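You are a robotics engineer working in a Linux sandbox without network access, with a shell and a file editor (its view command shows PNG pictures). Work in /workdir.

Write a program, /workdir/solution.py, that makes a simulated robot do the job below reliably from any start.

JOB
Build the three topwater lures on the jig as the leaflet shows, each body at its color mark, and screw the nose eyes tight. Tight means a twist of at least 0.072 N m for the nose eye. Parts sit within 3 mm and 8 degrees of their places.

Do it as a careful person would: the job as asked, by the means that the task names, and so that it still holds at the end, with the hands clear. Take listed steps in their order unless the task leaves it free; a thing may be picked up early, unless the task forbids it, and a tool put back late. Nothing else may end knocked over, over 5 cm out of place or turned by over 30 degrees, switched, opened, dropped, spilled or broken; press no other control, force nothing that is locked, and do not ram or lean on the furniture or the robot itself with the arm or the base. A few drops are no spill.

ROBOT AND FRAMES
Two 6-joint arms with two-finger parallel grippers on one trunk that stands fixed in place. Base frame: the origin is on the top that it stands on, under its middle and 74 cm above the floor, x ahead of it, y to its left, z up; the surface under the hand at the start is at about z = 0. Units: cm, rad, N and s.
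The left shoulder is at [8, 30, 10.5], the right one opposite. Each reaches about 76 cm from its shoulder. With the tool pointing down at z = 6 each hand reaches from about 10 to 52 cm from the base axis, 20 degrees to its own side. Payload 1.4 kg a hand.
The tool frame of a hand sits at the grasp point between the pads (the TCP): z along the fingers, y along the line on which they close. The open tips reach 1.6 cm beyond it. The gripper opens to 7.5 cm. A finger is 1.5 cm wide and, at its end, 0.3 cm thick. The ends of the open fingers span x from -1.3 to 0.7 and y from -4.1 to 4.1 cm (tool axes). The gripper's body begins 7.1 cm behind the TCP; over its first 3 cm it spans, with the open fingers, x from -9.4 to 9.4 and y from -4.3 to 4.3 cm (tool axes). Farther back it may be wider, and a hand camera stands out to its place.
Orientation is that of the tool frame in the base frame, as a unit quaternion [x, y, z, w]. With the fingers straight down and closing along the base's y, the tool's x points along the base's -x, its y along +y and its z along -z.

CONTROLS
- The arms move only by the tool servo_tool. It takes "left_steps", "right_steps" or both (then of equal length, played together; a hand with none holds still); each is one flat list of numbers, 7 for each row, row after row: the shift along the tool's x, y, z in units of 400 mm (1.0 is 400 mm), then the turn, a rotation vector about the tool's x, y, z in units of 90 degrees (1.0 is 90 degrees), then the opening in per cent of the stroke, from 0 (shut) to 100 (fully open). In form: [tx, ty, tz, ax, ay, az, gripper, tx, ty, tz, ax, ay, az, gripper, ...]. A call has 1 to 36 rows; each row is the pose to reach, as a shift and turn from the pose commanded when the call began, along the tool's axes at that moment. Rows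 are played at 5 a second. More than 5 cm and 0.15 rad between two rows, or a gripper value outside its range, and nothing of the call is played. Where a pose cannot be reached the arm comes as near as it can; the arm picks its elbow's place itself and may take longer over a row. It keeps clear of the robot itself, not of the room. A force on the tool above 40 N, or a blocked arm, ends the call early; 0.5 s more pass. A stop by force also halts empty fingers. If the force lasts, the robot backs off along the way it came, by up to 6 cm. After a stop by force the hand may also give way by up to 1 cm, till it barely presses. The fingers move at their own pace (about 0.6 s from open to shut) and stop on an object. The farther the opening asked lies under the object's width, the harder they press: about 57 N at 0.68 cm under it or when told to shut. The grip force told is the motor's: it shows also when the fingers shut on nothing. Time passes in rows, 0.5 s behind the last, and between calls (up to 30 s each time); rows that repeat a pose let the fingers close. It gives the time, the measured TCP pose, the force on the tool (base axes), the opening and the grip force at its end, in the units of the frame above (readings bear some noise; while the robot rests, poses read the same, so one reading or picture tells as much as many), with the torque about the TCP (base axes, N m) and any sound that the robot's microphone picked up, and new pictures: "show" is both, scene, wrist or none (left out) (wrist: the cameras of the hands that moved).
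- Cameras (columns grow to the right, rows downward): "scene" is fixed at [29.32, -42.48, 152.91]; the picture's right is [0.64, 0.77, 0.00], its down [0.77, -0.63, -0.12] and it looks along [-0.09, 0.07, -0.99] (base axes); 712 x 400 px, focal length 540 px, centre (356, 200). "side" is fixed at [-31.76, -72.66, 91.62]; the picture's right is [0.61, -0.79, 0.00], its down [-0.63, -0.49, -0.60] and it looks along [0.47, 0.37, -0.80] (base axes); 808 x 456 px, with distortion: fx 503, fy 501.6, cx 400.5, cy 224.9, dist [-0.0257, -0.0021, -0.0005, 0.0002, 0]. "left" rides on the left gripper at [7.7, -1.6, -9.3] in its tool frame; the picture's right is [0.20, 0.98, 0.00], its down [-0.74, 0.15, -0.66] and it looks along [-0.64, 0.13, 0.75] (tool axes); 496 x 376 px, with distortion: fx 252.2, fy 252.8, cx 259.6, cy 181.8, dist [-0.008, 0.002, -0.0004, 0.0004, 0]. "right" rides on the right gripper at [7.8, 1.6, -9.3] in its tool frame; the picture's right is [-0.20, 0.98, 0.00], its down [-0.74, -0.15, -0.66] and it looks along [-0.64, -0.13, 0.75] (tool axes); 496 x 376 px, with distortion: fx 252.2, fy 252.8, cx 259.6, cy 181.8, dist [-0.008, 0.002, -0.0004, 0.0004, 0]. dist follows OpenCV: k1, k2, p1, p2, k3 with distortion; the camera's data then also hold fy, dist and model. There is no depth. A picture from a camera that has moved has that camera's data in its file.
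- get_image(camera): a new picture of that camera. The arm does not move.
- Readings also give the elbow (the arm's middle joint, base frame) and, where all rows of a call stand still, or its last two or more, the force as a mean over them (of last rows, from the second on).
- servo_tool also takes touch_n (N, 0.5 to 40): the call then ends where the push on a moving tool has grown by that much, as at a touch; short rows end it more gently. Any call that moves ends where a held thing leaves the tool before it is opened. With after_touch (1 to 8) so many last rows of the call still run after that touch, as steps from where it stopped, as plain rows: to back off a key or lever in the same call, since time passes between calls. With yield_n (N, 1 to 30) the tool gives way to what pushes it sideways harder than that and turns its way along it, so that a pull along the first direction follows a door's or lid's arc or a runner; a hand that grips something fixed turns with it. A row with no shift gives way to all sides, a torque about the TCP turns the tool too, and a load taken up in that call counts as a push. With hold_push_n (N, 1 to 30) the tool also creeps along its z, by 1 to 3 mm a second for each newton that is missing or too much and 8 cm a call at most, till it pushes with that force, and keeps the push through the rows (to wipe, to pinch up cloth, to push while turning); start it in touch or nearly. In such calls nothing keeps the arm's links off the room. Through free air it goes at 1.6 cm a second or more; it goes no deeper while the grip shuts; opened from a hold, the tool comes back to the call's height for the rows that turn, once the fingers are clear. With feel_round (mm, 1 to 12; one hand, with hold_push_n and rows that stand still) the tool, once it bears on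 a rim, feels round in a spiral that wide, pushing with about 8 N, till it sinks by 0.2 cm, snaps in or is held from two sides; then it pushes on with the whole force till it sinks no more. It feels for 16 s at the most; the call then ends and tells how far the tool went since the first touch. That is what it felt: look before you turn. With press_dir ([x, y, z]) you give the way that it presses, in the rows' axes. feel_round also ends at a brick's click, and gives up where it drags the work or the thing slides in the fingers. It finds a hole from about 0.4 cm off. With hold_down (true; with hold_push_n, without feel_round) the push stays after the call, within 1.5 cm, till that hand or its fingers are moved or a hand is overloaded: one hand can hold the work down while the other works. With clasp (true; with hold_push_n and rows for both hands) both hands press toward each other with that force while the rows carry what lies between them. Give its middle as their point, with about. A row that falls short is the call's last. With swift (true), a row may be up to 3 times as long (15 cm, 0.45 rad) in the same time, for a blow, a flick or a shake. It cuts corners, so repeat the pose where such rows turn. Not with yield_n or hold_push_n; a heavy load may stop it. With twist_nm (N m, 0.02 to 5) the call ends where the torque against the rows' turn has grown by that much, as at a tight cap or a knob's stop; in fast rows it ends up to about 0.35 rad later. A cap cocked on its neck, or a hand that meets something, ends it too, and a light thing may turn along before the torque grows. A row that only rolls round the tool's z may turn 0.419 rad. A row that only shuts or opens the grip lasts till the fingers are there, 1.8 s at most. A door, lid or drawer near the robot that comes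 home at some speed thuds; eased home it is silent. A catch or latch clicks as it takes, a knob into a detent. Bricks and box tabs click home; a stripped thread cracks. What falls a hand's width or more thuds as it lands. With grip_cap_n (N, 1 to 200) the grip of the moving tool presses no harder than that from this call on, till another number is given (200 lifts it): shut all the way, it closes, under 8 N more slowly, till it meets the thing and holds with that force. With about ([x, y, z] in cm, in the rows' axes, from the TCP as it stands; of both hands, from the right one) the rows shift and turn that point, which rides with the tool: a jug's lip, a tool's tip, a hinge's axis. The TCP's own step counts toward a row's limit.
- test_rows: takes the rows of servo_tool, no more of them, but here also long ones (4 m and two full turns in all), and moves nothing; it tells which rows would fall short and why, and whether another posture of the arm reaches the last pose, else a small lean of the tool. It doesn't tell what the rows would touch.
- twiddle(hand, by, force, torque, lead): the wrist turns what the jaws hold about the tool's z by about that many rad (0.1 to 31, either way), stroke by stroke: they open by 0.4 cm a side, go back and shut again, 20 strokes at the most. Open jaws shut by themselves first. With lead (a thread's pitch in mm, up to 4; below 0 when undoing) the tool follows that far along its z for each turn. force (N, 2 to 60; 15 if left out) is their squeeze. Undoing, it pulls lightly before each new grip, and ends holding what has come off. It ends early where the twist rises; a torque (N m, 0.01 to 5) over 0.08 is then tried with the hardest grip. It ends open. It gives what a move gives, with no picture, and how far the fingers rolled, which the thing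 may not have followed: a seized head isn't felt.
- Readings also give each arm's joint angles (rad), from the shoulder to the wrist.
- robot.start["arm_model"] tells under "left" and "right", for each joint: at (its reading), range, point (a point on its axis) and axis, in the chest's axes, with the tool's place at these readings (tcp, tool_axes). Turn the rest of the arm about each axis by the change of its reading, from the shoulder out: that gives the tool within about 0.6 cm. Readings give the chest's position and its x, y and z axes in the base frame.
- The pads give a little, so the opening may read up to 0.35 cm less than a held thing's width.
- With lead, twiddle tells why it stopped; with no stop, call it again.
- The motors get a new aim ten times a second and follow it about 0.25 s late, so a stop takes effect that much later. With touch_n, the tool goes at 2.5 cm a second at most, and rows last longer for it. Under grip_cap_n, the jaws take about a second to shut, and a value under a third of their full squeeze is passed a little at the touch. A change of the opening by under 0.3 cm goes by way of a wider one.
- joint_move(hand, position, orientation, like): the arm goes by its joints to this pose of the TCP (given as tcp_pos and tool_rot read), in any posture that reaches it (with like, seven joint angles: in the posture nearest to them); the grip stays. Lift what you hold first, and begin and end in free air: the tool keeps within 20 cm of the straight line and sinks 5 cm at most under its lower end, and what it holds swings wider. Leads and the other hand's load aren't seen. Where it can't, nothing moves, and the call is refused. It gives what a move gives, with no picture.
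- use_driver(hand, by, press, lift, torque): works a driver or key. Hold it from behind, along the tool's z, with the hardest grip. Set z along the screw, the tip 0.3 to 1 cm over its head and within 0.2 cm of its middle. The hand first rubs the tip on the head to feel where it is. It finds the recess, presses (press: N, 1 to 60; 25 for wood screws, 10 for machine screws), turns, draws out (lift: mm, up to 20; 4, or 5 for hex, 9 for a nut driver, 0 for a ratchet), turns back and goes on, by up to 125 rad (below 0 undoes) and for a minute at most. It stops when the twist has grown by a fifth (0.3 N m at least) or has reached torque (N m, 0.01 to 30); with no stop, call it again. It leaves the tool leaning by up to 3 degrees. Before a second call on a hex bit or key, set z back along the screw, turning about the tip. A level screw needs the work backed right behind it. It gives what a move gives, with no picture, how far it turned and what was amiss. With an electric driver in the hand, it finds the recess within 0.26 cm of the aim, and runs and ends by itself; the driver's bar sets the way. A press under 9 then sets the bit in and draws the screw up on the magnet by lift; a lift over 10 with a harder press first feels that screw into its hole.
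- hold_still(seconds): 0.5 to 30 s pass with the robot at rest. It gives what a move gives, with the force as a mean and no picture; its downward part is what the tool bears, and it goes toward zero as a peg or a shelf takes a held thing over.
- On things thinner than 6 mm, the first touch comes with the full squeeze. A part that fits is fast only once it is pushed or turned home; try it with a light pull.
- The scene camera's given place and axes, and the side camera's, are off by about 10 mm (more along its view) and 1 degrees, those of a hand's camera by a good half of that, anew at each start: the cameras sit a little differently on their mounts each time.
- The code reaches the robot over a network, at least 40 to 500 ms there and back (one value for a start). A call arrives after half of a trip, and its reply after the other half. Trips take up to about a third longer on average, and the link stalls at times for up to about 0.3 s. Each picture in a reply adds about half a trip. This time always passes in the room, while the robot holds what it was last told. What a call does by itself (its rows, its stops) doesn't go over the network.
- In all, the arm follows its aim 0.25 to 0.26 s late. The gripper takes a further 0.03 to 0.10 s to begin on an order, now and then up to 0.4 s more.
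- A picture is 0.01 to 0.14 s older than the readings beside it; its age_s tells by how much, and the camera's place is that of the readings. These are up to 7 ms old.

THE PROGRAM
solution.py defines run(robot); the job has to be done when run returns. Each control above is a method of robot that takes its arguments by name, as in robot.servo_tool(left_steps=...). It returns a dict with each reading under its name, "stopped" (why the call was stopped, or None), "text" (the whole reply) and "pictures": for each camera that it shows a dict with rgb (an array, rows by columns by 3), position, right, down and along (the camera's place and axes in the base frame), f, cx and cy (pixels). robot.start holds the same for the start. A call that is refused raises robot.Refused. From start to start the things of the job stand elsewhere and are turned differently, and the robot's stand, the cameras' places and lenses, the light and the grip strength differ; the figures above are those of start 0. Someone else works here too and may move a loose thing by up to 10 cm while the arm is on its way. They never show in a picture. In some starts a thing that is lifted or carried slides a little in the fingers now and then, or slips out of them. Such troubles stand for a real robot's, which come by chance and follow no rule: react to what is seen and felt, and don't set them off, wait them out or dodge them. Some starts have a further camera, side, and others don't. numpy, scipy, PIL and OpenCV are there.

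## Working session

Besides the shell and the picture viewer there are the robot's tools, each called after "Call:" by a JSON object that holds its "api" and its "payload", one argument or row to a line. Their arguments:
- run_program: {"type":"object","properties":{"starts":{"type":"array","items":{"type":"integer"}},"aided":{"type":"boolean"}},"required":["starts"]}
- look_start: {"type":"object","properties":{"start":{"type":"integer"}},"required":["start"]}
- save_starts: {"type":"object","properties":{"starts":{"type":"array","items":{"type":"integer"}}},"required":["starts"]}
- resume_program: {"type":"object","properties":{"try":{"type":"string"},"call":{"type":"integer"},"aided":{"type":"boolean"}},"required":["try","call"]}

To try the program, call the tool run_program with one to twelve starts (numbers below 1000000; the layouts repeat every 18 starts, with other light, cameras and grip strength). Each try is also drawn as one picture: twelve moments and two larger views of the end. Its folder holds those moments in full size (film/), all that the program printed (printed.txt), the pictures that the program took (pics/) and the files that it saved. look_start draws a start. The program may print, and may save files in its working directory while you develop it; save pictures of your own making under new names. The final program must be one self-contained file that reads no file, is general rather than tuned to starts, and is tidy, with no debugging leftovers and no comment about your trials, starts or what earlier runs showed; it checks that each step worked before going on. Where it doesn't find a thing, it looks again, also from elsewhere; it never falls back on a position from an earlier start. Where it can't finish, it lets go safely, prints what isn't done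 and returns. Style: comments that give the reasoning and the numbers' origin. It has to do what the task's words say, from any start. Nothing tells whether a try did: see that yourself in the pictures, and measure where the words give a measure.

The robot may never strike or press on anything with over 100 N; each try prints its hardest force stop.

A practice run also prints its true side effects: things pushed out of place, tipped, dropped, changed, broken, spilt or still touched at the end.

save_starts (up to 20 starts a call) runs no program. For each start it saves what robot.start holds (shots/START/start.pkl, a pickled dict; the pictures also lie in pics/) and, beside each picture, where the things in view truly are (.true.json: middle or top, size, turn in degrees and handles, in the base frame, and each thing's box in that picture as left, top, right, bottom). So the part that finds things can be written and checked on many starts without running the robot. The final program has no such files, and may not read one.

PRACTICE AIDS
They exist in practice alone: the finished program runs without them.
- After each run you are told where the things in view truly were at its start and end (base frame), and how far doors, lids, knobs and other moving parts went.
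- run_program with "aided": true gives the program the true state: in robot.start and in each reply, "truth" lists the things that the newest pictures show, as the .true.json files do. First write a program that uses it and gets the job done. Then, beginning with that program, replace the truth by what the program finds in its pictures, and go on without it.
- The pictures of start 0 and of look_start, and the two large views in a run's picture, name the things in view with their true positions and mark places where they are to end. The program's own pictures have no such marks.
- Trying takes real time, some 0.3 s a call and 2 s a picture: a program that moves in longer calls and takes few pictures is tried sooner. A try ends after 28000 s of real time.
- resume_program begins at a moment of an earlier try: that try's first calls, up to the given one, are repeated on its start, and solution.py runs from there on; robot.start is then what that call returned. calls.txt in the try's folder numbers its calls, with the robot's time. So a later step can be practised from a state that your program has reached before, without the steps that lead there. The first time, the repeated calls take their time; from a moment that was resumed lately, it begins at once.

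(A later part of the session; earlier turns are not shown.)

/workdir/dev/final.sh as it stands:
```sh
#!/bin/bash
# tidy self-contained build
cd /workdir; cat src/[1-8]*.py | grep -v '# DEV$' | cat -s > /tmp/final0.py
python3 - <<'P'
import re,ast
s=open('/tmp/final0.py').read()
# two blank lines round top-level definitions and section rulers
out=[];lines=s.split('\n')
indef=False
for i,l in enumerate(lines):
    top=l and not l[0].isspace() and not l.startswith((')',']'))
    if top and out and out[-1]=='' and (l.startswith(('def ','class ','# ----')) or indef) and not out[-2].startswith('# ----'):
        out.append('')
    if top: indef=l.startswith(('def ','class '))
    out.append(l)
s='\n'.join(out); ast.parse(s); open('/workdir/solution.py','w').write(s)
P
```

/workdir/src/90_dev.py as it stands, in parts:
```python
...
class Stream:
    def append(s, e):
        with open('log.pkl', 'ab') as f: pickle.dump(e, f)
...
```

Call:
{"api": "run_program", "payload": {
  "starts": [142,67,87,1041,1049,1091,124,105,107,108,109,110],
  "aided": true
}}

```text
start 142: the program ran to its end; ended at 1133 s after 577 calls; force stops 0; side effects: none; picture: runs/033_start142/film.png
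truly, at the start (base frame, cm): lure jig middle [31.1, -32.5, 1.1], turned 135.0 degrees; lure shaft middle [50.1, -63.7, 7.2], turned 134.0 degrees; propeller middle [15.6, -7.6, 3.2], turned 135.0 degrees; red bead middle [25.3, -7.4, 3.3], turned 135.0 degrees; white lure body middle [50.3, -54.5, 4.3], turned 134.0 degrees; red lure head middle [50.5, -45.3, 3.4], turned 134.0 degrees; lure shaft middle [45.6, -59.0, 7.2], turned 134.0 degrees; propeller middle [10.8, -2.8, 3.2], turned 135.0 degrees; red bead middle [20.7, -2.8, 3.3], turned 135.0 degrees; orange lure body middle [45.8, -49.8, 3.8], turned 134.0 degrees; propeller middle [11.1, -12.1, 3.2], turned 135.0 degrees; black lure head middle [59.5, -54.7, 3.4], turned 134.0 degrees; lure shaft middle [41.1, -54.3, 7.2], turned 134.0 degrees; propeller middle [6.3, -7.3, 3.2], turned 135.0 degrees; red bead middle [16.1, 1.8, 3.3], turned 135.0 degrees; green lure body middle [54.8, -59.2, 4.3], turned 134.0 degrees
truly, at the end (base frame, cm): lure jig middle [31.1, -32.5, 1.1], turned 135.0 degrees; lure shaft middle [36.7, -39.0, 7.5], turned 134.0 degrees; propeller middle [36.7, -38.9, 4.1], turned -44.0 degrees; red bead middle [24.7, -26.9, 5.1], turned 95.0 degrees; white lure body middle [36.7, -39.0, 8.1], turned 144.0 degrees; red lure head middle [36.7, -39.0, 12.0], turned 136.0 degrees; lure shaft middle [30.7, -33.0, 7.5], turned 134.0 degrees; propeller middle [30.6, -32.9, 4.1], turned -47.0 degrees; red bead middle [30.7, -32.9, 5.1], turned 61.0 degrees; orange lure body middle [30.7, -33.0, 7.6], turned 151.0 degrees; propeller middle [24.7, -27.0, 4.1], turned -42.0 degrees; black lure head middle [30.7, -33.0, 12.0], turned 134.0 degrees; lure shaft middle [24.7, -27.0, 7.5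], turned 135.0 degrees; propeller middle [30.7, -33.0, 10.0], turned -46.0 degrees; red bead middle [36.7, -39.0, 5.1], turned 42.0 degrees; green lure body middle [24.7, -27.0, 8.1], turned 145.0 degrees
The nose eye at the green mark is tight: 0.12 N m after 4.0 turns.
The nose eye at the orange mark is tight: 0.15 N m after 4.1 turns.
The nose eye at the white mark is tight: 0.12 N m after 4.1 turns.
The three lures are built.

start 67: the program ran to its end; ended at 1018 s after 526 calls; force stops 0; side effects: none; picture: runs/033_start67/film.png
truly, at the start (base frame, cm): lure jig middle [26.0, -35.0, 1.1], turned -90.0 degrees; lure shaft middle [26.4, -1.1, 7.2], turned -79.0 degrees; propeller middle [22.4, -64.0, 3.2], turned -84.0 degrees; white lure body middle [21.3, -8.8, 4.3], turned -79.0 degrees; red lure head middle [16.3, -16.4, 3.4], turned -79.0 degrees; lure shaft middle [27.7, -7.5, 7.2], turned -79.0 degrees; propeller middle [23.0, -70.7, 3.2], turned -84.0 degrees; orange lure body middle [22.6, -15.1, 3.8], turned -79.0 degrees; propeller middle [28.6, -63.4, 3.2], turned -84.0 degrees; black lure head middle [13.7, -3.7, 3.4], turned -79.0 degrees; lure shaft middle [29.0, -13.8, 7.2], turned -79.0 degrees; propeller middle [29.3, -70.1, 3.2], turned -84.0 degrees; green lure body middle [20.0, -2.4, 4.3], turned -79.0 degrees; yellow lure head middle [15.0, -10.1, 3.4], turned -79.0 degrees; nose eye middle [23.7, -56.8, 4.0], turned -84.0 degrees; clear coat tin middle [46.0, 28.0, 5.0], turned -95.0 degrees
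truly, at the end (base frame, cm): lure jig middle [26.0, -35.0, 1.1], turned -90.0 degrees; lure shaft middle [26.6, -26.5, 7.5], turned -90.0 degrees; propeller middle [26.6, -26.6, 4.1], turned 86.0 degrees; white lure body middle [26.6, -26.6, 8.1], turned -125.0 degrees; red lure head middle [26.6, -26.6, 12.0], turned -94.0 degrees; lure shaft middle [26.6, -35.0, 7.5], turned -90.0 degrees; propeller middle [26.6, -35.0, 4.1], turned -88.0 degrees; orange lure body middle [26.5, -35.0, 7.6], turned -121.0 degrees; black lure head middle [26.5, -35.0, 12.0], turned -89.0 degrees; lure shaft middle [26.6, -43.5, 7.5], turned -90.0 degrees; propeller middle [26.7, -43.5, 4.1], turned -91.0 degrees; red bead middle [26.6, -26.5, 5.1], turned -6.0 degrees; green lure body middle [26.6, -43.6, 8.1], turned -172.0 degrees; yellow lure head middle [26.6, -43.6, 12.0], turned 88.0 degrees; nose eye middle [26.6, -43.5, 14.9], turned -52.0 degrees; nose eye middle [26.6, -35.0, 14.9], turned -27.0 degrees
The nose eye at the green mark is tight: 0.14 N m after 4.1 turns.
The nose eye at the orange mark is tight: 0.14 N m after 4.0 turns.
The nose eye at the white mark is tight: 0.12 N m after 4.1 turns.
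The three lures are built.

start 87: the program ran to its end; ended at 1096 s after 537 calls; force stops 0; side effects: none; picture: runs/033_start87/film.png
truly, at the start (base frame, cm): lure jig middle [21.0, -35.0, 1.1], turned -90.0 degrees; lure shaft middle [39.8, -4.1, 7.2], turned -96.0 degrees; propeller middle [21.9, -65.6, 3.2], turned -59.0 degrees; red bead middle [12.5, -63.5, 3.3], turned -59.0 degrees; white lure body middle [32.6, -9.9, 4.3], turned -96.0 degrees; red lure head middle [25.5, -15.8, 3.4], turned -96.0 degrees; lure shaft middle [39.1, -10.6, 7.2], turned -96.0 degrees; propeller middle [25.5, -71.4, 3.2], turned -59.0 degrees; red bead middle [15.9, -69.0, 3.3], turned -59.0 degrees; orange lure body middle [32.0, -16.4, 3.8], turned -96.0 degrees; propeller middle [27.3, -62.3, 3.2], turned -59.0 degrees; black lure head middle [26.8, -2.8, 3.4], turned -96.0 degrees; lure shaft middle [38.5, -17.1, 7.2], turned -96.0 degrees; propeller middle [30.8, -68.1, 3.2], turned -59.0 degrees; red bead middle [19.2, -74.6, 3.3], turned -59.0 degrees; green lure body middle [33.3, -3.5, 4.3], turned -96.0 degrees
truly, at the end (base frame, cm): lure jig middle [21.0, -35.0, 1.1], turned -90.0 degrees; lure shaft middle [21.6, -26.5, 7.5], turned -90.0 degrees; propeller middle [21.5, -35.0, 10.0], turned -84.0 degrees; red bead middle [21.6, -43.4, 5.1], turned -25.0 degrees; white lure body middle [21.5, -26.6, 8.1], turned -122.0 degrees; red lure head middle [21.5, -26.6, 12.0], turned -88.0 degrees; lure shaft middle [21.6, -35.0, 7.5], turned -89.0 degrees; propeller middle [21.6, -43.4, 4.1], turned -94.0 degrees; red bead middle [21.6, -34.9, 5.1], turned 5.0 degrees; orange lure body middle [21.5, -35.0, 7.6], turned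 -127.0 degrees; propeller middle [21.5, -26.5, 4.1], turned 89.0 degrees; black lure head middle [21.5, -35.0, 12.0], turned -84.0 degrees; lure shaft middle [21.6, -43.5, 7.5], turned -90.0 degrees; propeller middle [21.6, -35.0, 4.1], turned -85.0 degrees; red bead middle [21.6, -26.5, 5.1], turned 20.0 degrees; green lure body middle [21.6, -43.5, 8.1], turned 176.0 degrees
The nose eye at the green mark is tight: 0.13 N m after 4.0 turns.
The nose eye at the orange mark is tight: 0.13 N m after 4.1 turns.
The nose eye at the white mark is tight: 0.20 N m after 4.1 turns.
The three lures are built.

start 1041: the program ran to its end; ended at 1094 s after 547 calls; force stops 0; side effects: none; picture: runs/033_start1041/film.png
truly, at the start (base frame, cm): lure jig middle [21.0, -35.0, 1.1], turned -90.0 degrees; lure shaft middle [39.8, -4.1, 7.2], turned -96.0 degrees; propeller middle [21.9, -65.6, 3.2], turned -59.0 degrees; red bead middle [12.5, -63.5, 3.3], turned -59.0 degrees; white lure body middle [32.6, -9.9, 4.3], turned -96.0 degrees; red lure head middle [25.5, -15.8, 3.4], turned -96.0 degrees; lure shaft middle [39.1, -10.6, 7.2], turned -96.0 degrees; propeller middle [25.5, -71.4, 3.2], turned -59.0 degrees; red bead middle [15.9, -69.0, 3.3], turned -59.0 degrees; orange lure body middle [32.0, -16.4, 3.8], turned -96.0 degrees; propeller middle [27.3, -62.3, 3.2], turned -59.0 degrees; black lure head middle [26.8, -2.8, 3.4], turned -96.0 degrees; lure shaft middle [38.5, -17.1, 7.2], turned -96.0 degrees; propeller middle [30.8, -68.1, 3.2], turned -59.0 degrees; red bead middle [19.2, -74.6, 3.3], turned -59.0 degrees; green lure body middle [33.3, -3.5, 4.3], turned -96.0 degrees
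truly, at the end (base frame, cm): lure jig middle [21.0, -35.0, 1.1], turned -90.0 degrees; lure shaft middle [21.6, -26.5, 7.5], turned -90.0 degrees; propeller middle [21.5, -35.0, 10.0], turned -87.0 degrees; red bead middle [21.5, -43.5, 5.1], turned -24.0 degrees; white lure body middle [21.5, -26.5, 8.1], turned -125.0 degrees; red lure head middle [21.5, -26.5, 12.0], turned -84.0 degrees; lure shaft middle [21.6, -35.0, 7.5], turned -89.0 degrees; propeller middle [21.5, -43.5, 4.1], turned -94.0 degrees; red bead middle [21.6, -34.9, 5.1], turned 4.0 degrees; orange lure body middle [21.5, -35.0, 7.6], turned -131.0 degrees; propeller middle [21.6, -26.5, 4.1], turned 92.0 degrees; black lure head middle [21.5, -35.0, 12.0], turned -86.0 degrees; lure shaft middle [21.6, -43.5, 7.5], turned -90.0 degrees; propeller middle [21.6, -35.0, 4.1], turned -84.0 degrees; red bead middle [21.5, -26.5, 5.1], turned 23.0 degrees; green lure body middle [21.5, -43.6, 8.1], turned 176.0 degrees
The nose eye at the green mark is tight: 0.12 N m after 4.1 turns.
The nose eye at the orange mark is tight: 0.14 N m after 4.1 turns.
The nose eye at the white mark is tight: 0.14 N m after 4.1 turns.
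The three lures are built.

start 1049: the program ran to its end; ended at 1081 s after 555 calls; force stops 0; side effects: none; picture: runs/033_start1049/film.png
truly, at the start (base frame, cm): lure jig middle [21.0, -35.0, 1.1], turned -90.0 degrees; lure shaft middle [38.7, -1.5, 7.2], turned -95.0 degrees; propeller middle [16.2, -66.3, 3.2], turned -121.0 degrees; red bead middle [13.6, -57.0, 3.3], turned -121.0 degrees; white lure body middle [31.6, -7.4, 4.3], turned -95.0 degrees; red lure head middle [24.6, -13.3, 3.4], turned -95.0 degrees; lure shaft middle [38.1, -8.0, 7.2], turned -95.0 degrees; propeller middle [12.6, -72.2, 3.2], turned -121.0 degrees; red bead middle [10.3, -62.5, 3.3], turned -121.0 degrees; orange lure body middle [31.0, -13.9, 3.8], turned -95.0 degrees; propeller middle [21.5, -69.6, 3.2], turned -121.0 degrees; black lure head middle [25.7, -0.3, 3.4], turned -95.0 degrees; lure shaft middle [37.5, -14.5, 7.2], turned -95.0 degrees; propeller middle [18.0, -75.4, 3.2], turned -121.0 degrees; red bead middle [6.9, -68.1, 3.3], turned -121.0 degrees; green lure body middle [32.2, -0.9, 4.3], turned -95.0 degrees
truly, at the end (base frame, cm): lure jig middle [21.0, -35.0, 1.1], turned -90.0 degrees; lure shaft middle [21.6, -26.5, 7.5], turned -90.0 degrees; propeller middle [21.5, -26.6, 4.1], turned 92.0 degrees; red bead middle [21.6, -43.5, 5.1], turned -78.0 degrees; white lure body middle [21.5, -26.5, 8.1], turned -129.0 degrees; red lure head middle [21.5, -26.5, 12.0], turned -89.0 degrees; lure shaft middle [21.6, -35.0, 7.5], turned -90.0 degrees; propeller middle [21.6, -35.0, 4.1], turned -89.0 degrees; red bead middle [21.6, -34.9, 5.1], turned -58.0 degrees; orange lure body middle [21.6, -35.0, 7.6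], turned -129.0 degrees; propeller middle [21.6, -35.0, 10.0], turned -86.0 degrees; black lure head middle [21.6, -35.0, 12.0], turned -86.0 degrees; propeller middle [21.5, -43.4, 4.1], turned -92.0 degrees; red bead middle [21.5, -26.5, 5.1], turned -22.0 degrees; green lure body middle [21.5, -43.5, 8.1], turned -180.0 degrees; yellow lure head middle [21.5, -43.5, 12.0], turned 90.0 degrees
The nose eye at the green mark is tight: 0.14 N m after 4.1 turns.
The nose eye at the orange mark is tight: 0.15 N m after 4.1 turns.
The nose eye at the white mark is tight: 0.12 N m after 4.0 turns.
The three lures are built.

start 1091: the program ran to its end; ended at 1216 s after 523 calls; force stops 0; side effects: none; picture: runs/033_start1091/film.png
truly, at the start (base frame, cm): lure jig middle [21.0, -35.0, 1.1], turned -90.0 degrees; lure shaft middle [30.3, -1.9, 7.2], turned -100.0 degrees; propeller middle [27.5, -65.3, 3.2], turned -97.0 degrees; white lure body middle [22.8, -7.2, 4.3], turned -100.0 degrees; red lure head middle [15.3, -12.5, 3.4], turned -100.0 degrees; lure shaft middle [29.2, -8.3, 7.2], turned -100.0 degrees; propeller middle [26.7, -72.1, 3.2], turned -97.0 degrees; orange lure body middle [21.7, -13.6, 3.8], turned -100.0 degrees; propeller middle [33.8, -66.1, 3.2], turned -97.0 degrees; black lure head middle [17.5, 0.3, 3.4], turned -100.0 degrees; lure shaft middle [28.1, -14.7, 7.2], turned -100.0 degrees; propeller middle [32.9, -72.9, 3.2], turned -97.0 degrees; green lure body middle [23.9, -0.8, 4.3], turned -100.0 degrees; yellow lure head middle [16.4, -6.1, 3.4], turned -100.0 degrees; clear coat tin middle [41.0, 28.0, 5.0], turned -95.0 degrees; leaflet middle [48.8, -23.0, 13.3], turned -96.0 degrees
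truly, at the end (base frame, cm): lure jig middle [21.0, -35.0, 1.1], turned -90.0 degrees; lure shaft middle [21.6, -26.5, 7.5], turned -89.0 degrees; white lure body middle [21.5, -26.5, 8.1], turned -146.0 degrees; red lure head middle [21.5, -26.5, 12.0], turned -86.0 degrees; lure shaft middle [21.6, -35.0, 7.5], turned -91.0 degrees; propeller middle [21.6, -34.9, 4.1], turned -92.0 degrees; orange lure body middle [21.5, -35.0, 7.6], turned 176.0 degrees; black lure head middle [21.5, -35.0, 12.0], turned -94.0 degrees; lure shaft middle [21.6, -43.5, 7.5], turned -90.0 degrees; green lure body middle [21.6, -43.5, 8.1], turned 160.0 degrees; yellow lure head middle [21.6, -43.5, 12.0], turned 91.0 degrees; clear coat tin middle [41.0, 28.0, 5.0], turned -95.0 degrees; primer tin middle [49.0, 17.0, 3.8], turned -90.0 degrees; body board middle [22.7, -7.3, 1.9], turned -100.0 degrees; leaflet middle [48.8, -23.0, 13.3], turned -96.0 degrees
The nose eye at the green mark is tight: 0.13 N m after 4.1 turns.
The nose eye at the orange mark is tight: 0.17 N m after 4.1 turns.
The nose eye at the white mark is tight: 0.15 N m after 4.1 turns.
The three lures are built.

start 124: the program ran to its end; ended at 1240 s after 602 calls; force stops 0; side effects: none; picture: runs/033_start124/film.png
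truly, at the start (base frame, cm): lure jig middle [31.1, -32.5, 1.1], turned 135.0 degrees; lure shaft middle [50.1, -63.7, 7.2], turned 134.0 degrees; propeller middle [15.6, -7.6, 3.2], turned 135.0 degrees; red bead middle [25.3, -7.4, 3.3], turned 135.0 degrees; white lure body middle [50.3, -54.5, 4.3], turned 134.0 degrees; red lure head middle [50.5, -45.3, 3.4], turned 134.0 degrees; lure shaft middle [45.6, -59.0, 7.2], turned 134.0 degrees; propeller middle [10.8, -2.8, 3.2], turned 135.0 degrees; red bead middle [20.7, -2.8, 3.3], turned 135.0 degrees; orange lure body middle [45.8, -49.8, 3.8], turned 134.0 degrees; propeller middle [11.1, -12.1, 3.2], turned 135.0 degrees; black lure head middle [59.5, -54.7, 3.4], turned 134.0 degrees; lure shaft middle [41.1, -54.3, 7.2], turned 134.0 degrees; propeller middle [6.3, -7.3, 3.2], turned 135.0 degrees; red bead middle [16.1, 1.8, 3.3], turned 135.0 degrees; green lure body middle [54.8, -59.2, 4.3], turned 134.0 degrees
truly, at the end (base frame, cm): lure jig middle [31.1, -32.5, 1.1], turned 135.0 degrees; lure shaft middle [36.7, -39.0, 7.5], turned 133.0 degrees; propeller middle [36.7, -39.0, 4.1], turned -45.0 degrees; red bead middle [24.6, -26.9, 5.1], turned 89.0 degrees; white lure body middle [36.8, -39.0, 8.1], turned 141.0 degrees; red lure head middle [36.8, -39.0, 12.0], turned 134.0 degrees; lure shaft middle [30.7, -33.0, 7.5], turned 135.0 degrees; propeller middle [30.6, -33.0, 4.1], turned -48.0 degrees; red bead middle [30.7, -33.0, 5.1], turned 64.0 degrees; orange lure body middle [30.7, -33.0, 7.6], turned 151.0 degrees; propeller middle [24.7, -26.9, 4.1], turned -44.0 degrees; black lure head middle [30.7, -33.0, 12.0], turned 133.0 degrees; lure shaft middle [24.7, -26.9, 7.5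], turned 133.0 degrees; propeller middle [30.7, -33.0, 10.0], turned -46.0 degrees; red bead middle [36.7, -39.0, 5.1], turned 45.0 degrees; green lure body middle [24.7, -26.9, 8.1], turned -166.0 degrees
The nose eye at the green mark is tight: 0.18 N m after 4.1 turns.
The nose eye at the orange mark is tight: 0.13 N m after 4.1 turns.
The nose eye at the white mark is tight: 0.17 N m after 4.1 turns.
The three lures are built.

start 105: the program ran to its end; ended at 1085 s after 566 calls; force stops 0; side effects: none; picture: runs/033_start105/film.png
truly, at the start (base frame, cm): lure jig middle [21.0, -35.0, 1.1], turned -90.0 degrees; lure shaft middle [39.8, -4.1, 7.2], turned -96.0 degrees; propeller middle [21.9, -65.6, 3.2], turned -59.0 degrees; red bead middle [12.5, -63.5, 3.3], turned -59.0 degrees; white lure body middle [32.6, -9.9, 4.3], turned -96.0 degrees; red lure head middle [25.5, -15.8, 3.4], turned -96.0 degrees; lure shaft middle [39.1, -10.6, 7.2], turned -96.0 degrees; propeller middle [25.5, -71.4, 3.2], turned -59.0 degrees; red bead middle [15.9, -69.0, 3.3], turned -59.0 degrees; orange lure body middle [32.0, -16.4, 3.8], turned -96.0 degrees; propeller middle [27.3, -62.3, 3.2], turned -59.0 degrees; black lure head middle [26.8, -2.8, 3.4], turned -96.0 degrees; lure shaft middle [38.5, -17.1, 7.2], turned -96.0 degrees; propeller middle [30.8, -68.1, 3.2], turned -59.0 degrees; red bead middle [19.2, -74.6, 3.3], turned -59.0 degrees; green lure body middle [33.3, -3.5, 4.3], turned -96.0 degrees
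truly, at the end (base frame, cm): lure jig middle [21.0, -35.0, 1.1], turned -90.0 degrees; lure shaft middle [21.6, -26.5, 7.5], turned -90.0 degrees; propeller middle [21.5, -35.0, 10.0], turned -86.0 degrees; red bead middle [21.6, -43.5, 5.1], turned -23.0 degrees; white lure body middle [21.5, -26.6, 8.1], turned -119.0 degrees; red lure head middle [21.5, -26.6, 12.0], turned -86.0 degrees; lure shaft middle [21.6, -35.0, 7.5], turned -90.0 degrees; propeller middle [21.5, -43.5, 4.1], turned -94.0 degrees; red bead middle [21.5, -34.9, 5.1], turned 0.0 degrees; orange lure body middle [21.5, -35.0, 7.6], turned -130.0 degrees; propeller middle [21.6, -26.5, 4.1], turned 92.0 degrees; black lure head middle [21.5, -35.0, 12.0], turned -86.0 degrees; lure shaft middle [21.6, -43.5, 7.5], turned -90.0 degrees; propeller middle [21.6, -34.9, 4.1], turned -85.0 degrees; red bead middle [21.6, -26.5, 5.1], turned 21.0 degrees; green lure body middle [21.6, -43.6, 8.1], turned 175.0 degrees
The nose eye at the green mark is tight: 0.13 N m after 4.1 turns.
The nose eye at the orange mark is tight: 0.12 N m after 4.1 turns.
The nose eye at the white mark is tight: 0.15 N m after 4.1 turns.
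The three lures are built.

start 107: the program ran to its end; ended at 1037 s after 524 calls; force stops 0; side effects: none; picture: runs/033_start107/film.png
truly, at the start (base frame, cm): lure jig middle [21.0, -35.0, 1.1], turned -90.0 degrees; lure shaft middle [26.0, -2.2, 7.2], turned -98.0 degrees; propeller middle [21.3, -64.7, 3.2], turned -56.0 degrees; red bead middle [11.7, -63.1, 3.3], turned -56.0 degrees; white lure body middle [18.6, -7.7, 4.3], turned -98.0 degrees; red lure head middle [11.3, -13.2, 3.4], turned -98.0 degrees; lure shaft middle [25.1, -8.7, 7.2], turned -98.0 degrees; propeller middle [25.1, -70.4, 3.2], turned -56.0 degrees; red bead middle [15.4, -68.5, 3.3], turned -56.0 degrees; orange lure body middle [17.7, -14.2, 3.8], turned -98.0 degrees; propeller middle [26.5, -61.2, 3.2], turned -56.0 degrees; black lure head middle [13.1, -0.4, 3.4], turned -98.0 degrees; lure shaft middle [24.1, -15.1, 7.2], turned -98.0 degrees; propeller middle [30.3, -66.9, 3.2], turned -56.0 degrees; red bead middle [19.0, -73.9, 3.3], turned -56.0 degrees; green lure body middle [19.6, -1.3, 4.3], turned -98.0 degrees
truly, at the end (base frame, cm): lure jig middle [21.0, -35.0, 1.1], turned -90.0 degrees; lure shaft middle [21.6, -26.5, 7.5], turned -90.0 degrees; propeller middle [21.6, -35.0, 10.0], turned -91.0 degrees; red bead middle [21.6, -43.5, 5.1], turned -15.0 degrees; white lure body middle [21.6, -26.5, 8.1], turned -151.0 degrees; red lure head middle [21.6, -26.5, 12.0], turned -91.0 degrees; propeller middle [21.6, -43.5, 4.1], turned -88.0 degrees; red bead middle [21.5, -34.9, 5.1], turned 1.0 degrees; propeller middle [21.5, -26.5, 4.1], turned 91.0 degrees; black lure head middle [21.6, -35.0, 12.0], turned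 -91.0 degrees; propeller middle [21.6, -35.0, 4.1], turned -91.0 degrees; red bead middle [21.5, -26.5, 5.1], turned 42.0 degrees; green lure body middle [21.6, -43.5, 8.1], turned 165.0 degrees; yellow lure head middle [21.6, -43.5, 12.0], turned 90.0 degrees; nose eye middle [21.6, -26.5, 14.9], turned 29.0 degrees; nose eye middle [21.6, -35.0, 14.9], turned -11.0 degrees
The nose eye at the green mark is tight: 0.12 N m after 4.0 turns.
The nose eye at the orange mark is tight: 0.22 N m after 4.1 turns.
The nose eye at the white mark is tight: 0.14 N m after 4.1 turns.
The three lures are built.

start 108: the program ran to its end; ended at 1083 s after 531 calls; force stops 0; side effects: none; picture: runs/033_start108/film.png
truly, at the start (base frame, cm): lure jig middle [21.0, -35.0, 1.1], turned -90.0 degrees; lure shaft middle [29.9, -2.9, 7.2], turned -109.0 degrees; propeller middle [19.5, -66.6, 3.2], turned -95.0 degrees; red bead middle [13.1, -59.4, 3.3], turned -95.0 degrees; white lure body middle [21.6, -6.9, 4.3], turned -109.0 degrees; red lure head middle [13.4, -11.0, 3.4], turned -109.0 degrees; lure shaft middle [27.8, -9.1, 7.2], turned -109.0 degrees; propeller middle [18.9, -73.4, 3.2], turned -95.0 degrees; red bead middle [12.5, -65.8, 3.3], turned -95.0 degrees; orange lure body middle [19.5, -13.1, 3.8], turned -109.0 degrees; propeller middle [25.8, -67.2, 3.2], turned -95.0 degrees; black lure head middle [17.6, 1.3, 3.4], turned -109.0 degrees; lure shaft middle [25.6, -15.2, 7.2], turned -109.0 degrees; propeller middle [25.2, -74.0, 3.2], turned -95.0 degrees; red bead middle [12.0, -72.3, 3.3], turned -95.0 degrees; green lure body middle [23.7, -0.8, 4.3], turned -109.0 degrees
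truly, at the end (base frame, cm): lure jig middle [21.0, -35.0, 1.1], turned -90.0 degrees; lure shaft middle [21.6, -26.5, 7.5], turned -90.0 degrees; propeller middle [21.5, -26.6, 4.1], turned 91.0 degrees; red bead middle [21.5, -43.4, 5.1], turned -63.0 degrees; white lure body middle [21.5, -26.5, 8.1], turned -150.0 degrees; red lure head middle [21.5, -26.5, 12.0], turned -88.0 degrees; lure shaft middle [21.6, -35.0, 7.5], turned -90.0 degrees; propeller middle [21.6, -35.0, 4.1], turned -89.0 degrees; red bead middle [21.5, -34.9, 5.1], turned -40.0 degrees; orange lure body middle [21.6, -35.0, 7.6], turned -179.0 degrees; propeller middle [21.6, -35.0, 10.0], turned -89.0 degrees; black lure head middle [21.6, -35.0, 12.0], turned -87.0 degrees; lure shaft middle [21.6, -43.5, 7.5], turned 89.0 degrees; propeller middle [21.5, -43.4, 4.1], turned -93.0 degrees; red bead middle [21.5, -26.5, 5.1], turned 1.0 degrees; green lure body middle [21.6, -43.5, 8.1], turned 147.0 degrees
The nose eye at the green mark is tight: 0.20 N m after 4.1 turns.
The nose eye at the orange mark is tight: 0.14 N m after 4.1 turns.
The nose eye at the white mark is tight: 0.15 N m after 4.1 turns.
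The three lures are built.

start 109: the program ran to its end; ended at 1101 s after 540 calls; force stops 0; side effects: none; picture: runs/033_start109/film.png
truly, at the start (base frame, cm): lure jig middle [21.0, -35.0, 1.1], turned -90.0 degrees; lure shaft middle [25.6, -0.5, 7.2], turned -96.0 degrees; propeller middle [30.8, -63.5, 3.2], turned -71.0 degrees; white lure body middle [18.5, -6.3, 4.3], turned -96.0 degrees; red lure head middle [11.4, -12.2, 3.4], turned -96.0 degrees; lure shaft middle [25.0, -6.9, 7.2], turned -96.0 degrees; propeller middle [33.0, -69.9, 3.2], turned -71.0 degrees; orange lure body middle [17.9, -12.8, 3.8], turned -96.0 degrees; propeller middle [36.8, -61.5, 3.2], turned -71.0 degrees; black lure head middle [12.7, 0.8, 3.4], turned -96.0 degrees; lure shaft middle [24.3, -13.4, 7.2], turned -96.0 degrees; propeller middle [39.0, -67.9, 3.2], turned -71.0 degrees; green lure body middle [19.1, 0.2, 4.3], turned -96.0 degrees; yellow lure head middle [12.0, -5.7, 3.4], turned -96.0 degrees; nose eye middle [26.4, -57.6, 4.0], turned -71.0 degrees; clear coat tin middle [41.0, 28.0, 5.0], turned -95.0 degrees
truly, at the end (base frame, cm): lure jig middle [21.0, -35.0, 1.1], turned -90.0 degrees; lure shaft middle [21.6, -26.5, 7.5], turned -89.0 degrees; white lure body middle [21.5, -26.5, 8.1], turned -147.0 degrees; red lure head middle [21.5, -26.5, 12.0], turned -86.0 degrees; lure shaft middle [21.6, -35.0, 7.5], turned -89.0 degrees; orange lure body middle [21.5, -35.0, 7.6], turned -173.0 degrees; black lure head middle [21.5, -35.0, 12.0], turned -86.0 degrees; lure shaft middle [21.6, -43.5, 7.5], turned -90.0 degrees; green lure body middle [21.6, -43.5, 8.1], turned 161.0 degrees; yellow lure head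 middle [21.6, -43.5, 12.0], turned 93.0 degrees; nose eye middle [21.6, -43.5, 14.9], turned -59.0 degrees; clear coat tin middle [41.0, 28.0, 5.0], turned -95.0 degrees; primer tin middle [49.0, 17.0, 3.8], turned -90.0 degrees; body board middle [18.5, -6.4, 1.9], turned -95.0 degrees
The nose eye at the green mark is tight: 0.12 N m after 4.1 turns.
The nose eye at the orange mark is tight: 0.13 N m after 4.1 turns.
The nose eye at the white mark is tight: 0.13 N m after 4.0 turns.
The three lures are built.

start 110: the program ran to its end; ended at 1051 s after 535 calls; force stops 0; side effects: none; picture: runs/033_start110/film.png
truly, at the start (base frame, cm): lure jig middle [21.0, -35.0, 1.1], turned -90.0 degrees; lure shaft middle [32.2, -0.9, 7.2], turned -94.0 degrees; propeller middle [18.0, -63.7, 3.2], turned -95.0 degrees; red bead middle [11.6, -56.4, 3.3], turned -95.0 degrees; white lure body middle [25.2, -6.9, 4.3], turned -94.0 degrees; red lure head middle [18.3, -12.9, 3.4], turned -94.0 degrees; lure shaft middle [31.7, -7.4, 7.2], turned -94.0 degrees; propeller middle [17.4, -70.4, 3.2], turned -95.0 degrees; red bead middle [11.1, -62.8, 3.3], turned -95.0 degrees; orange lure body middle [24.8, -13.4, 3.8], turned -94.0 degrees; propeller middle [24.3, -64.2, 3.2], turned -95.0 degrees; black lure head middle [19.2, 0.1, 3.4], turned -94.0 degrees; lure shaft middle [31.3, -13.9, 7.2], turned -94.0 degrees; propeller middle [23.7, -71.0, 3.2], turned -95.0 degrees; red bead middle [10.5, -69.3, 3.3], turned -95.0 degrees; green lure body middle [25.7, -0.4, 4.3], turned -94.0 degrees
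truly, at the end (base frame, cm): lure jig middle [21.0, -35.0, 1.1], turned -90.0 degrees; lure shaft middle [21.6, -26.5, 7.5], turned -90.0 degrees; propeller middle [21.5, -26.5, 4.1], turned 92.0 degrees; red bead middle [21.7, -43.4, 5.1], turned -79.0 degrees; white lure body middle [21.5, -26.5, 8.1], turned -130.0 degrees; red lure head middle [21.5, -26.5, 12.0], turned -91.0 degrees; lure shaft middle [21.6, -35.0, 7.5], turned -90.0 degrees; propeller middle [21.5, -34.9, 4.1], turned -73.0 degrees; red bead middle [21.6, -34.9, 5.1], turned -26.0 degrees; orange lure body middle [21.5, -35.0, 7.6], turned -174.0 degrees; propeller middle [21.5, -35.0, 10.0], turned -85.0 degrees; black lure head middle [21.5, -35.0, 12.0], turned -86.0 degrees; lure shaft middle [21.6, -43.5, 7.5], turned -90.0 degrees; propeller middle [21.6, -43.5, 4.1], turned -89.0 degrees; red bead middle [21.5, -26.4, 5.1], turned -3.0 degrees; green lure body middle [21.6, -43.5, 8.1], turned 162.0 degrees
The nose eye at the green mark is tight: 0.14 N m after 4.1 turns.
The nose eye at the orange mark is tight: 0.13 N m after 4.0 turns.
The nose eye at the white mark is tight: 0.13 N m after 4.1 turns.
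The three lures are built.
```

```bash
cd /workdir; dev/final.sh; awk 'length>120' solution.py; grep -n "LOG\|DEV\|HELD\|STAND(\|DRAW" solution.py; python3 -c "import solution"; cp solution.py dev/final_034.py
grep -H "RECOVER\|SLID\|pulled\|GAVE" runs/033_*/log.txt | cut -c1-170; echo; grep -H "RECOVER" runs/0{19,20,22,23}_*/log.txt | cut -c1-150 | grep -v start67 | head -40; cat dev/slides.py
```

```text
runs/033_start1041/log.txt:[429] pulled 0.8091177446394369
runs/033_start105/log.txt:[311] SLID
runs/033_start107/log.txt:[298] SLID
runs/033_start109/log.txt:[308] SLID
runs/033_start109/log.txt:[481] pulled 0.7345678122615347
runs/033_start124/log.txt:[60] SLID
runs/033_start124/log.txt:[201] RECOVER Stuck('the body is gripped too high or too low')
runs/033_start124/log.txt:[472] pulled 0.7817080981489699
runs/033_start142/log.txt:[379] pulled 0.7842975628858682

runs/019_start44/log.txt:[14] RECOVER Stuck('the fingers shut to 0.34 cm, not on the shaft')
runs/019_start44/log.txt:[46] RECOVER Stuck('the fingers shut to 0.41 cm, not on the shaft')
runs/019_start44/log.txt:[53] RECOVER Stuck('the fingers shut to 0.35 cm, not on the shaft')
runs/019_start44/log.txt:[82] RECOVER Stuck('the fingers shut to 0.38 cm, not on the shaft')
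runs/019_start44/log.txt:[88] RECOVER Stuck('the fingers shut to 0.32 cm, not on the shaft')
runs/019_start44/log.txt:[97] RECOVER Stuck('the fingers shut to 0.32 cm, not on the shaft')
runs/019_start45/log.txt:[27] RECOVER Stuck('the fingers shut to 0.79 cm, not on the shaft')
runs/019_start45/log.txt:[33] RECOVER Stuck('the fingers shut to 0.82 cm, not on the shaft')
runs/019_start45/log.txt:[56] RECOVER Stuck('the fingers shut to 0.78 cm, not on the shaft')
runs/019_start45/log.txt:[244] RECOVER Stuck('the fingers shut to 2.74 cm, not on the body')
runs/019_start45/log.txt:[504] RECOVER Stuck('a pose is out of reach')
runs/019_start45/log.txt:[508] RECOVER Stuck('a pose is out of reach')
runs/019_start45/log.txt:[512] RECOVER Stuck('a pose is out of reach')
runs/019_start45/log.txt:[516] RECOVER Stuck('a pose is out of reach')
runs/019_start45/log.txt:[520] RECOVER Stuck('a pose is out of reach')
runs/019_start46/log.txt:[12] RECOVER Stuck('the fingers shut to 0.89 cm, not on the shaft')
runs/019_start46/log.txt:[36] RECOVER Stuck('the fingers shut to 0.83 cm, not on the shaft')
runs/019_start46/log.txt:[43] RECOVER Stuck('the fingers shut to 0.9 cm, not on the shaft')
runs/019_start46/log.txt:[69] RECOVER Stuck('the fingers shut to 0.78 cm, not on the shaft')
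runs/019_start46/log.txt:[115] RECOVER Stuck('the propeller is gripped too high or too low')
runs/019_start46/log.txt:[504] RECOVER Stuck('the eye is gripped too high or too low')
runs/019_start47/log.txt:[56] RECOVER Stuck('the fingers shut to 0.76 cm, not on the shaft')
runs/019_start47/log.txt:[209] RECOVER Stuck('the fingers shut to 2.62 cm, not on the body')
runs/019_start47/log.txt:[239] RECOVER Stuck('the fingers shut to 2.66 cm, not on the body')
runs/019_start47/log.txt:[266] RECOVER Stuck('the fingers shut to 2.66 cm, not on the body')
runs/019_start48/log.txt:[14] RECOVER Stuck('the fingers shut to 0.37 cm, not on the shaft')
runs/019_start48/log.txt:[20] RECOVER Stuck('the fingers shut to 0.3 cm, not on the shaft')
runs/019_start48/log.txt:[28] RECOVER Stuck('the fingers shut to 0.34 cm, not on the shaft')
runs/019_start48/log.txt:[37] RECOVER Stuck('the fingers shut to 0.35 cm, not on the shaft')
runs/019_start48/log.txt:[45] RECOVER Stuck('the fingers shut to 0.34 cm, not on the shaft')
runs/019_start49/log.txt:[11] RECOVER Stuck('the fingers shut to 0.81 cm, not on the shaft')
runs/019_start49/log.txt:[20] RECOVER Stuck('the fingers shut to 0.83 cm, not on the shaft')
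runs/019_start49/log.txt:[26] RECOVER Stuck('the fingers shut to 0.83 cm, not on the shaft')
runs/019_start49/log.txt:[35] RECOVER Stuck('the fingers shut to 0.7 cm, not on the shaft')
runs/019_start49/log.txt:[41] RECOVER Stuck('the fingers shut to 0.7 cm, not on the shaft')
runs/019_start49/log.txt:[67] RECOVER Stuck('the fingers shut to 0.81 cm, not on the shaft')
runs/019_start49/log.txt:[74] RECOVER Stuck('the fingers shut to 0.89 cm, not on the shaft')
runs/019_start49/log.txt:[80] RECOVER Stuck('the fingers shut to 0.76 cm, not on the shaft')
runs/019_start49/log.txt:[87] RECOVER Stuck('the fingers shut to 0.87 cm, not on the shaft')
runs/019_start49/log.txt:[113] RECOVER Stuck('the fingers shut to 0.72 cm, not on the shaft')
import glob,re,sys,numpy as np
for f in sorted(sum([glob.glob(f'runs/{r}_*/log.txt') for r in sys.argv[1:]],[])):
    out=[];n=0
    for l in open(f):
        l=l.replace('array','').replace('np.float64','')
        m=re.search(r'\[(\d+)\] held (\w+) (\w+) w (\S+) (.*)',l)
        if 'heldfit' in l: hf=float(l.split('[')[2].split()[2])
        if 'left the tool' in l and 'RECOVER' not in l and 'GAVE' not in l: out.append('DROP:'+g[0])
        if not m: continue
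        v=[float(x) for x in re.findall(r'-?\d+\.?\d*',m[5])]
        if m[2]=='gripped': g=(m[3],float(m[4]),v);hf=0
        elif m[2]=='carried' and g:
            n+=1;dw=float(m[4])-g[1]
            if v and g[2] and abs(v[2])<1:
                dz,dy,t=v[2],(v[3]-g[2][3]+90)%180-90,v[4]
                if dz<-.16 or abs(dy)>6 or t>=3 or abs(dw)>.035: out.append(f'{m[3][:4]}@{m[1]}(z{dz:.2f} y{dy:.0f} t{t:.0f} w{dw:.2f})')
            elif hf<-.12 or abs(dw)>.035: out.append(f'{m[3][:4]}@{m[1]}(fit{hf:.2f} w{dw:.2f})')
            g=(g[0],g[1],g[2]) if 0 else None or g
    if out: print(f[5:16],n,' '.join(out[:7]))
```

```bash
cd /workdir; cat > dev/stats.py <<'P'
import glob,re,sys,collections,numpy as np
for pat in sys.argv[1:]:
    tries=collections.defaultdict(list);ge=collections.defaultdict(list);he=collections.defaultdict(list)
    for f in sorted(glob.glob(f'/workdir/runs/{pat}_*/log.txt')):
        kind=None;n=0;row=[]
        for l in open(f):
            m=re.search(r"STEP \('(\w+)'",l)
            if m or 'END' in l:
                if kind: tries[kind].append(n);row.append(n)
                kind=m and m.group(1);n=0
            if ' poke ' in l or '  down 14.15' in l: n+=1
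            m=re.search(r'grip error \[(.*)\]',l)
            if m: ge[kind].append([float(x) for x in m.group(1).split()])
            m=re.search(r'held carried.*array\(\[(.*?)\]',l)
            if m: he[kind].append([float(x) for x in m.group(1).split(',')])
        print(f.split('/')[-2],''.join(map(lambda x:str(x) if x<10 else 'X',row)))
    for k in tries:
        g=np.array(ge[k]);h=np.array(he[k]);h=h[abs(h).max(1)<1.5] if len(h) else np.zeros((1,3))
        print(k,sorted(collections.Counter(tries[k]).items()),'grip sd',g.std(0).round(2),'max',abs(g).max(0).round(2),'carried sd',h.std(0).round(2),'max',abs(h).max(0))
P
python3 dev/stats.py 033 020
```

```text
033_start1041 1111111111111111121
033_start1049 1111111111111111111
033_start105 2111111111111111111
033_start107 1111111211111111111
033_start108 1121111111111111111
033_start109 1111111111111111112
033_start1091 1121111111111111111
033_start110 1211111111111111111
033_start124 1111111112111111121
033_start142 1111111111111111211
033_start67 1121111111111111111
033_start87 1111111111111111111
shaft [(1, 31), (2, 5)] grip sd [0.08 0.02 0.06] max [0.22 0.06 0.22] carried sd [0.03 0.04 0.05] max [0.08 0.1  0.15]
propeller [(1, 48)] grip sd [0.06 0.03 0.07] max [0.13 0.09 0.15] carried sd [0.06 0.04 0.05] max [0.14 0.14 0.13]
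bead [(1, 35), (2, 1)] grip sd [0.05 0.04 0.07] max [0.16 0.08 0.15] carried sd [0.04 0.04 0.05] max [0.12 0.12 0.14]
body [(1, 35), (2, 1)] grip sd [0.07 0.03 0.09] max [0.32 0.09 0.28] carried sd [0.09 0.05 0.08] max [0.45 0.16 0.38]
head [(1, 36)] grip sd [0.06 0.03 0.05] max [0.13 0.06 0.13] carried sd [0.06 0.04 0.07] max [0.16 0.13 0.14]
eye [(1, 32), (2, 4)] grip sd [0.07 0.04 0.06] max [0.15 0.1  0.13] carried sd [0.02 0.03 0.03] max [0.08 0.09 0.12]
020_start56 1211111111111111112
020_start57 1711111111111111111
020_start58 1111111111111111111
020_start59 1111111111111111111
020_start60 2831111111111111111
020_start61 1111111111111111211
020_start62 2111111111111111111
020_start63 1211111111111111121
020_start64 1111111111111111111
020_start65 1111111111111111111
020_start66 1511111111111111111
020_start70 1111111111111111111
shaft [(1, 28), (2, 4), (3, 1), (5, 1), (7, 1), (8, 1)] grip sd [0.08 0.03 0.08] max [0.24 0.06 0.18] carried sd [0. 0. 0.] max [0. 0. 0.]
propeller [(1, 48)] grip sd [0.09 0.04 0.09] max [0.25 0.08 0.24] carried sd [0. 0. 0.] max [0. 0. 0.]
bead [(1, 36)] grip sd [0.07 0.04 0.07] max [0.18 0.08 0.19] carried sd [0. 0. 0.] max [0. 0. 0.]
body [(1, 36)] grip sd [0.08 0.05 0.07] max [0.22 0.11 0.21] carried sd [0. 0. 0.] max [0. 0. 0.]
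head [(1, 36)] grip sd [0.08 0.03 0.05] max [0.27 0.06 0.13] carried sd [0. 0. 0.] max [0. 0. 0.]
eye [(1, 33), (2, 3)] grip sd [0.07 0.03 0.07] max [0.19 0.09 0.21] carried sd [0. 0. 0.] max [0. 0. 0.]
```

```bash
cd /workdir; for s in 105 107 109 124; do echo == $s; grep -B7 -A10 SLID runs/033_start$s/log.txt | cut -c1-190; done; python3 dev/slides.py 033; echo; grep -A6 -B8 pulled runs/033_start1041/log.txt | cut -c1-200
```

```text
== 105
[305] block tall 119/129 slack 0.02 surprise 1.2 d [-0.008 -0.045  0.006  0.001  0.001  0.   ]
[305] standing head yellow tall 42 48 [ 0.027 -0.024  0.021  0.   ]
[309] block tall 81/103 slack 0.12 surprise 5.7 d [ 0.055 -0.022 -0.083 -0.002  0.002  0.005]
[309] grip error [0.013 0.014 0.131]
[309] held gripped head w 2.41 (array([-1.12, -6.32, -0.  ]), 'yaw', 1, 'tilt', 0)
[311] block jig 85/109 slack 0.02 surprise 3.6 d [-0.052 -0.095 -0.015  0.001  0.004  0.003]
[311] heldfit head 27 36 [ 0.042 -0.013 -0.262  0.   ]
[311] SLID
[311] held carried head w 2.36 (array([  3.96,  27.58, -13.55]), 'yaw', -78, 'tilt', 0)
[316]   down 14.15 [0. 0.] [-0.164 -0.046 14.022] ([25.5, -15.8, 3.4], 0, 2.36)
[317]   down 13.89 [0. 0.] [-0.116 -0.106 13.831] ([25.5, -15.8, 3.4], 0, 2.36)
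[318]   down 13.63 [0. 0.] [-0.039  0.03  13.523] ([25.5, -15.8, 3.4], 0, 2.36)
[318] turn [-107.5  -70.5] 10.62 10.52
[322] block jig 81/125 slack 0.0 surprise 0.4 d [ 0.013 -0.021 -0.021 -0.001  0.     0.002]
[322] standing head yellow jig 32 48 [ 0.051 -0.022  0.02  -0.   ]
[322] STEP ('head', 'black', 'orange') 592.1
[322] grasp head black 1.1 [ 10.  61. -21.]
[325] block tall 80/83 slack 0.02 surprise 8.0 d [-0.047  0.197  0.019 -0.    -0.003 -0.008]
== 107
[291] block tall 75/77 slack 0.02 surprise 0.7 d [-0.001  0.004  0.018 -0.001  0.001 -0.002]
[291] standing head black tall 45 48 [ 0.012 -0.013  0.023 -0.   ]
[296] block tall 51/59 slack 0.12 surprise 1.2 d [-0.052 -0.019 -0.012  0.003  0.001  0.002]
[296] grip error [0.069 0.035 0.021]
[296] held gripped head w 2.4 (array([ 0.82,  0.49, -0.  ]), 'yaw', 0, 'tilt', 1)
[298] block jig 171/229 slack 0.02 surprise 1.0 d [ 0.019 -0.003 -0.044 -0.003  0.    -0.001]
[298] heldfit head 31 36 [ 0.039 -0.012 -0.545  0.   ]
[298] SLID
[298] held carried head w 2.25 (array([-0.04, -0.09, -0.02]), 'yaw', 0, 'tilt', 0)
[301]   down 14.15 [0. 0.] [-0.023 -0.038 14.12 ] ([21.6, -35.1, 16.6], 0, 2.25)
[302]   down 13.89 [0. 0.] [ 0.025  0.017 13.918] ([21.6, -35.1, 16.6], 0, 2.25)
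[303]   down 13.63 [0. 0.] [-0.014 -0.025 13.66 ] ([21.6, -35.1, 16.6], 0, 2.25)
[304]   down 13.37 [0. 0.] [-0.001  0.006 13.381] ([21.6, -35.1, 16.6], 0, 2.25)
[304] turn [-87.5  89.5] 10.62 10.52
[308] block jig 136/215 slack 0.0 surprise 3.8 d [-0.061 -0.056  0.064 -0.005 -0.     0.001]
[308] standing head black jig 35 48 [ 0.078 -0.06   0.001 -0.   ]
[308] STEP ('head', 'red', 'white') 600.8
[308] grasp head red 0.99 [10. 14. 10.]
== 109
[299] block tall 77/79 slack 0.02 surprise 3.1 d [-0.014 -0.075 -0.012 -0.    -0.     0.003]
[299] standing head black tall 44 48 [ 0.013 -0.012  0.023 -0.   ]
[306] block tall 52/61 slack 0.12 surprise 2.6 d [ 0.042 -0.008 -0.052 -0.004  0.001 -0.001]
[306] grip error [-0.017  0.004  0.009]
[306] held gripped head w 2.37 (array([-0.42,  0.16, -0.  ]), 'yaw', 1, 'tilt', 0)
[308] block jig 173/243 slack 0.02 surprise 4.9 d [ 0.058 -0.085  0.034 -0.001 -0.006  0.002]
[308] heldfit head 30 37 [ 0.022 -0.008 -0.185  0.   ]
[308] SLID
[308] held carried head w 2.37 (array([-0.04, -0.06, -0.14]), 'yaw', 1, 'tilt', 1)
[311]   down 14.15 [0. 0.] [-0.002 -0.14  14.027] ([21.6, -35.0, 16.9], 1, 2.37)
[312]   down 13.89 [0. 0.] [-0.085 -0.044 13.75 ] ([21.6, -35.0, 16.9], 1, 2.37)
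[313]   down 13.63 [0. 0.] [-0.06  -0.133 13.538] ([21.6, -35.0, 16.9], 1, 2.37)
[313] turn [-87.5  89.5] 10.62 10.52
[317] block jig 149/217 slack 0.0 surprise 1.8 d [ 0.008 -0.007  0.03   0.005 -0.001  0.002]
[317] standing head black jig 33 48 [ 0.033 -0.02   0.02  -0.   ]
[317] STEP ('head', 'red', 'white') 639.1
[317] grasp head red 1.04 [10. 62. 10.]
[320] block tall 113/115 slack 0.02 surprise 3.3 d [-0.033  0.078  0.074  0.002 -0.004  0.002]
== 124
[55] block jig 38/41 slack 0.02 surprise 1.3 d [-0.012  0.025  0.063 -0.001  0.001  0.004]
[55] heldfit shaft 47 48 [ 0.005 -0.003  0.001 -0.001]
[55] held carried shaft w 0.17 (array([ 0.02, -0.1 ,  0.03]), 'yaw', -1, 'tilt', 1)
[56] block jig 57/59 slack 0.02 surprise 1.2 d [ 0.032 -0.05  -0.035 -0.001 -0.     0.001]
[56] heldfit shaft 46 48 [0.002 0.    0.034 0.011]
[59] poke [0. 0. 0.] [ 0.01  -0.065  3.198]
[60] heldfit shaft 41 48 [ 0.017 -0.013  0.045  0.036]
[60] SLID
[60] home [0.045 0.076 2.218]
[60] held low shaft w 0.17 (array([ 0.02, -0.12, -0.01]), 'yaw', -1, 'tilt', 1)
[61] block jig 75/79 slack 0.0 surprise 2.2 d [ 0.015  0.008 -0.008 -0.004  0.002 -0.   ]
[61] standing shaft brass jig 42 48 [ 0.008  0.03   0.02  -0.   ]
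[61] STEP ('propeller', None, 'green') 170.1
[61] grasp propeller None 1.01 [ 10. 135.   5.]
[64] block small 140/168 slack 0.02 surprise 1.1 d [-0.155 -0.004  0.016 -0.004  0.     0.003]
[65] block small 126/155 slack 0.02 surprise 4.7 d [ 0.069  0.002 -0.022  0.003  0.001  0.004]
[65] standing propeller None small 39 46 [-0.009  0.034  0.016 -0.001]
[69] block small 118/142 slack 0.12 surprise 0.9 d [ 0.001 -0.01  -0.007  0.001 -0.002 -0.002]
033_start10 19 body@233(z0.03 y0 t5 w0.00)
033_start10 19 bead@189(z0.08 y1 t1 w-0.04)
033_start10 19 body@244(z0.05 y-1 t4 w-0.01) head@311(fit-0.26 w-0.05)
033_start10 19 bead@150(z-0.05 y-1 t23 w0.02) bead@175(z0.09 y14 t1 w0.07) head@298(z-0.02 y0 t0 w-0.15)
033_start11 19 bead@140(z-0.06 y0 t4 w0.00)
033_start12 19 prop@92(z0.04 y-1 t3 w-0.01) body@211(z0.08 y27 t4 w-0.14) head@347(z-0.11 y0 t3 w0.00)
033_start87 19 body@227(z-0.02 y0 t3 w0.00)

[420] grip error [-0.101 -0.015  0.01 ]
[420] held gripped eye w 1.23 None
[422] block jig 240/335 slack 0.02 surprise 3.5 d [ 0.065  0.006 -0.031 -0.005 -0.004  0.   ]
[422] heldfit eye 17 22 [-0.003 -0.024  0.011 -0.   ]
[422] held carried eye w 1.23 None
[426]   down 14.15 [0. 0.] [-0.041 -0.169 14.182] None
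[427]   down 13.89 [0. 0.] [-0.088 -0.147 14.061] None
[428]   down 13.63 [0. 0.] [-0.108 -0.154 14.035] None
[429] pulled 0.8091177446394369
[429] risen 0.20689097134706344 39 43 [[21.5, -26.5, 12.0], [21.6, -35.1, 12.0]]
[433]   down 14.15 [0. 0.] [-0.009 -0.084 14.083] None
[434]   down 13.89 [0. 0.] [-0.113 -0.021 13.873] None
[435] started [87.263  4.5  ] [-0.359 -0.733 13.774] 0.04
[440] stroke 267 1.19 0.01 0.003 [-0.363 -1.011 15.393]
[444] stroke 447 1.17 0.03 0.006 [-0.333 -1.002 15.366]
```

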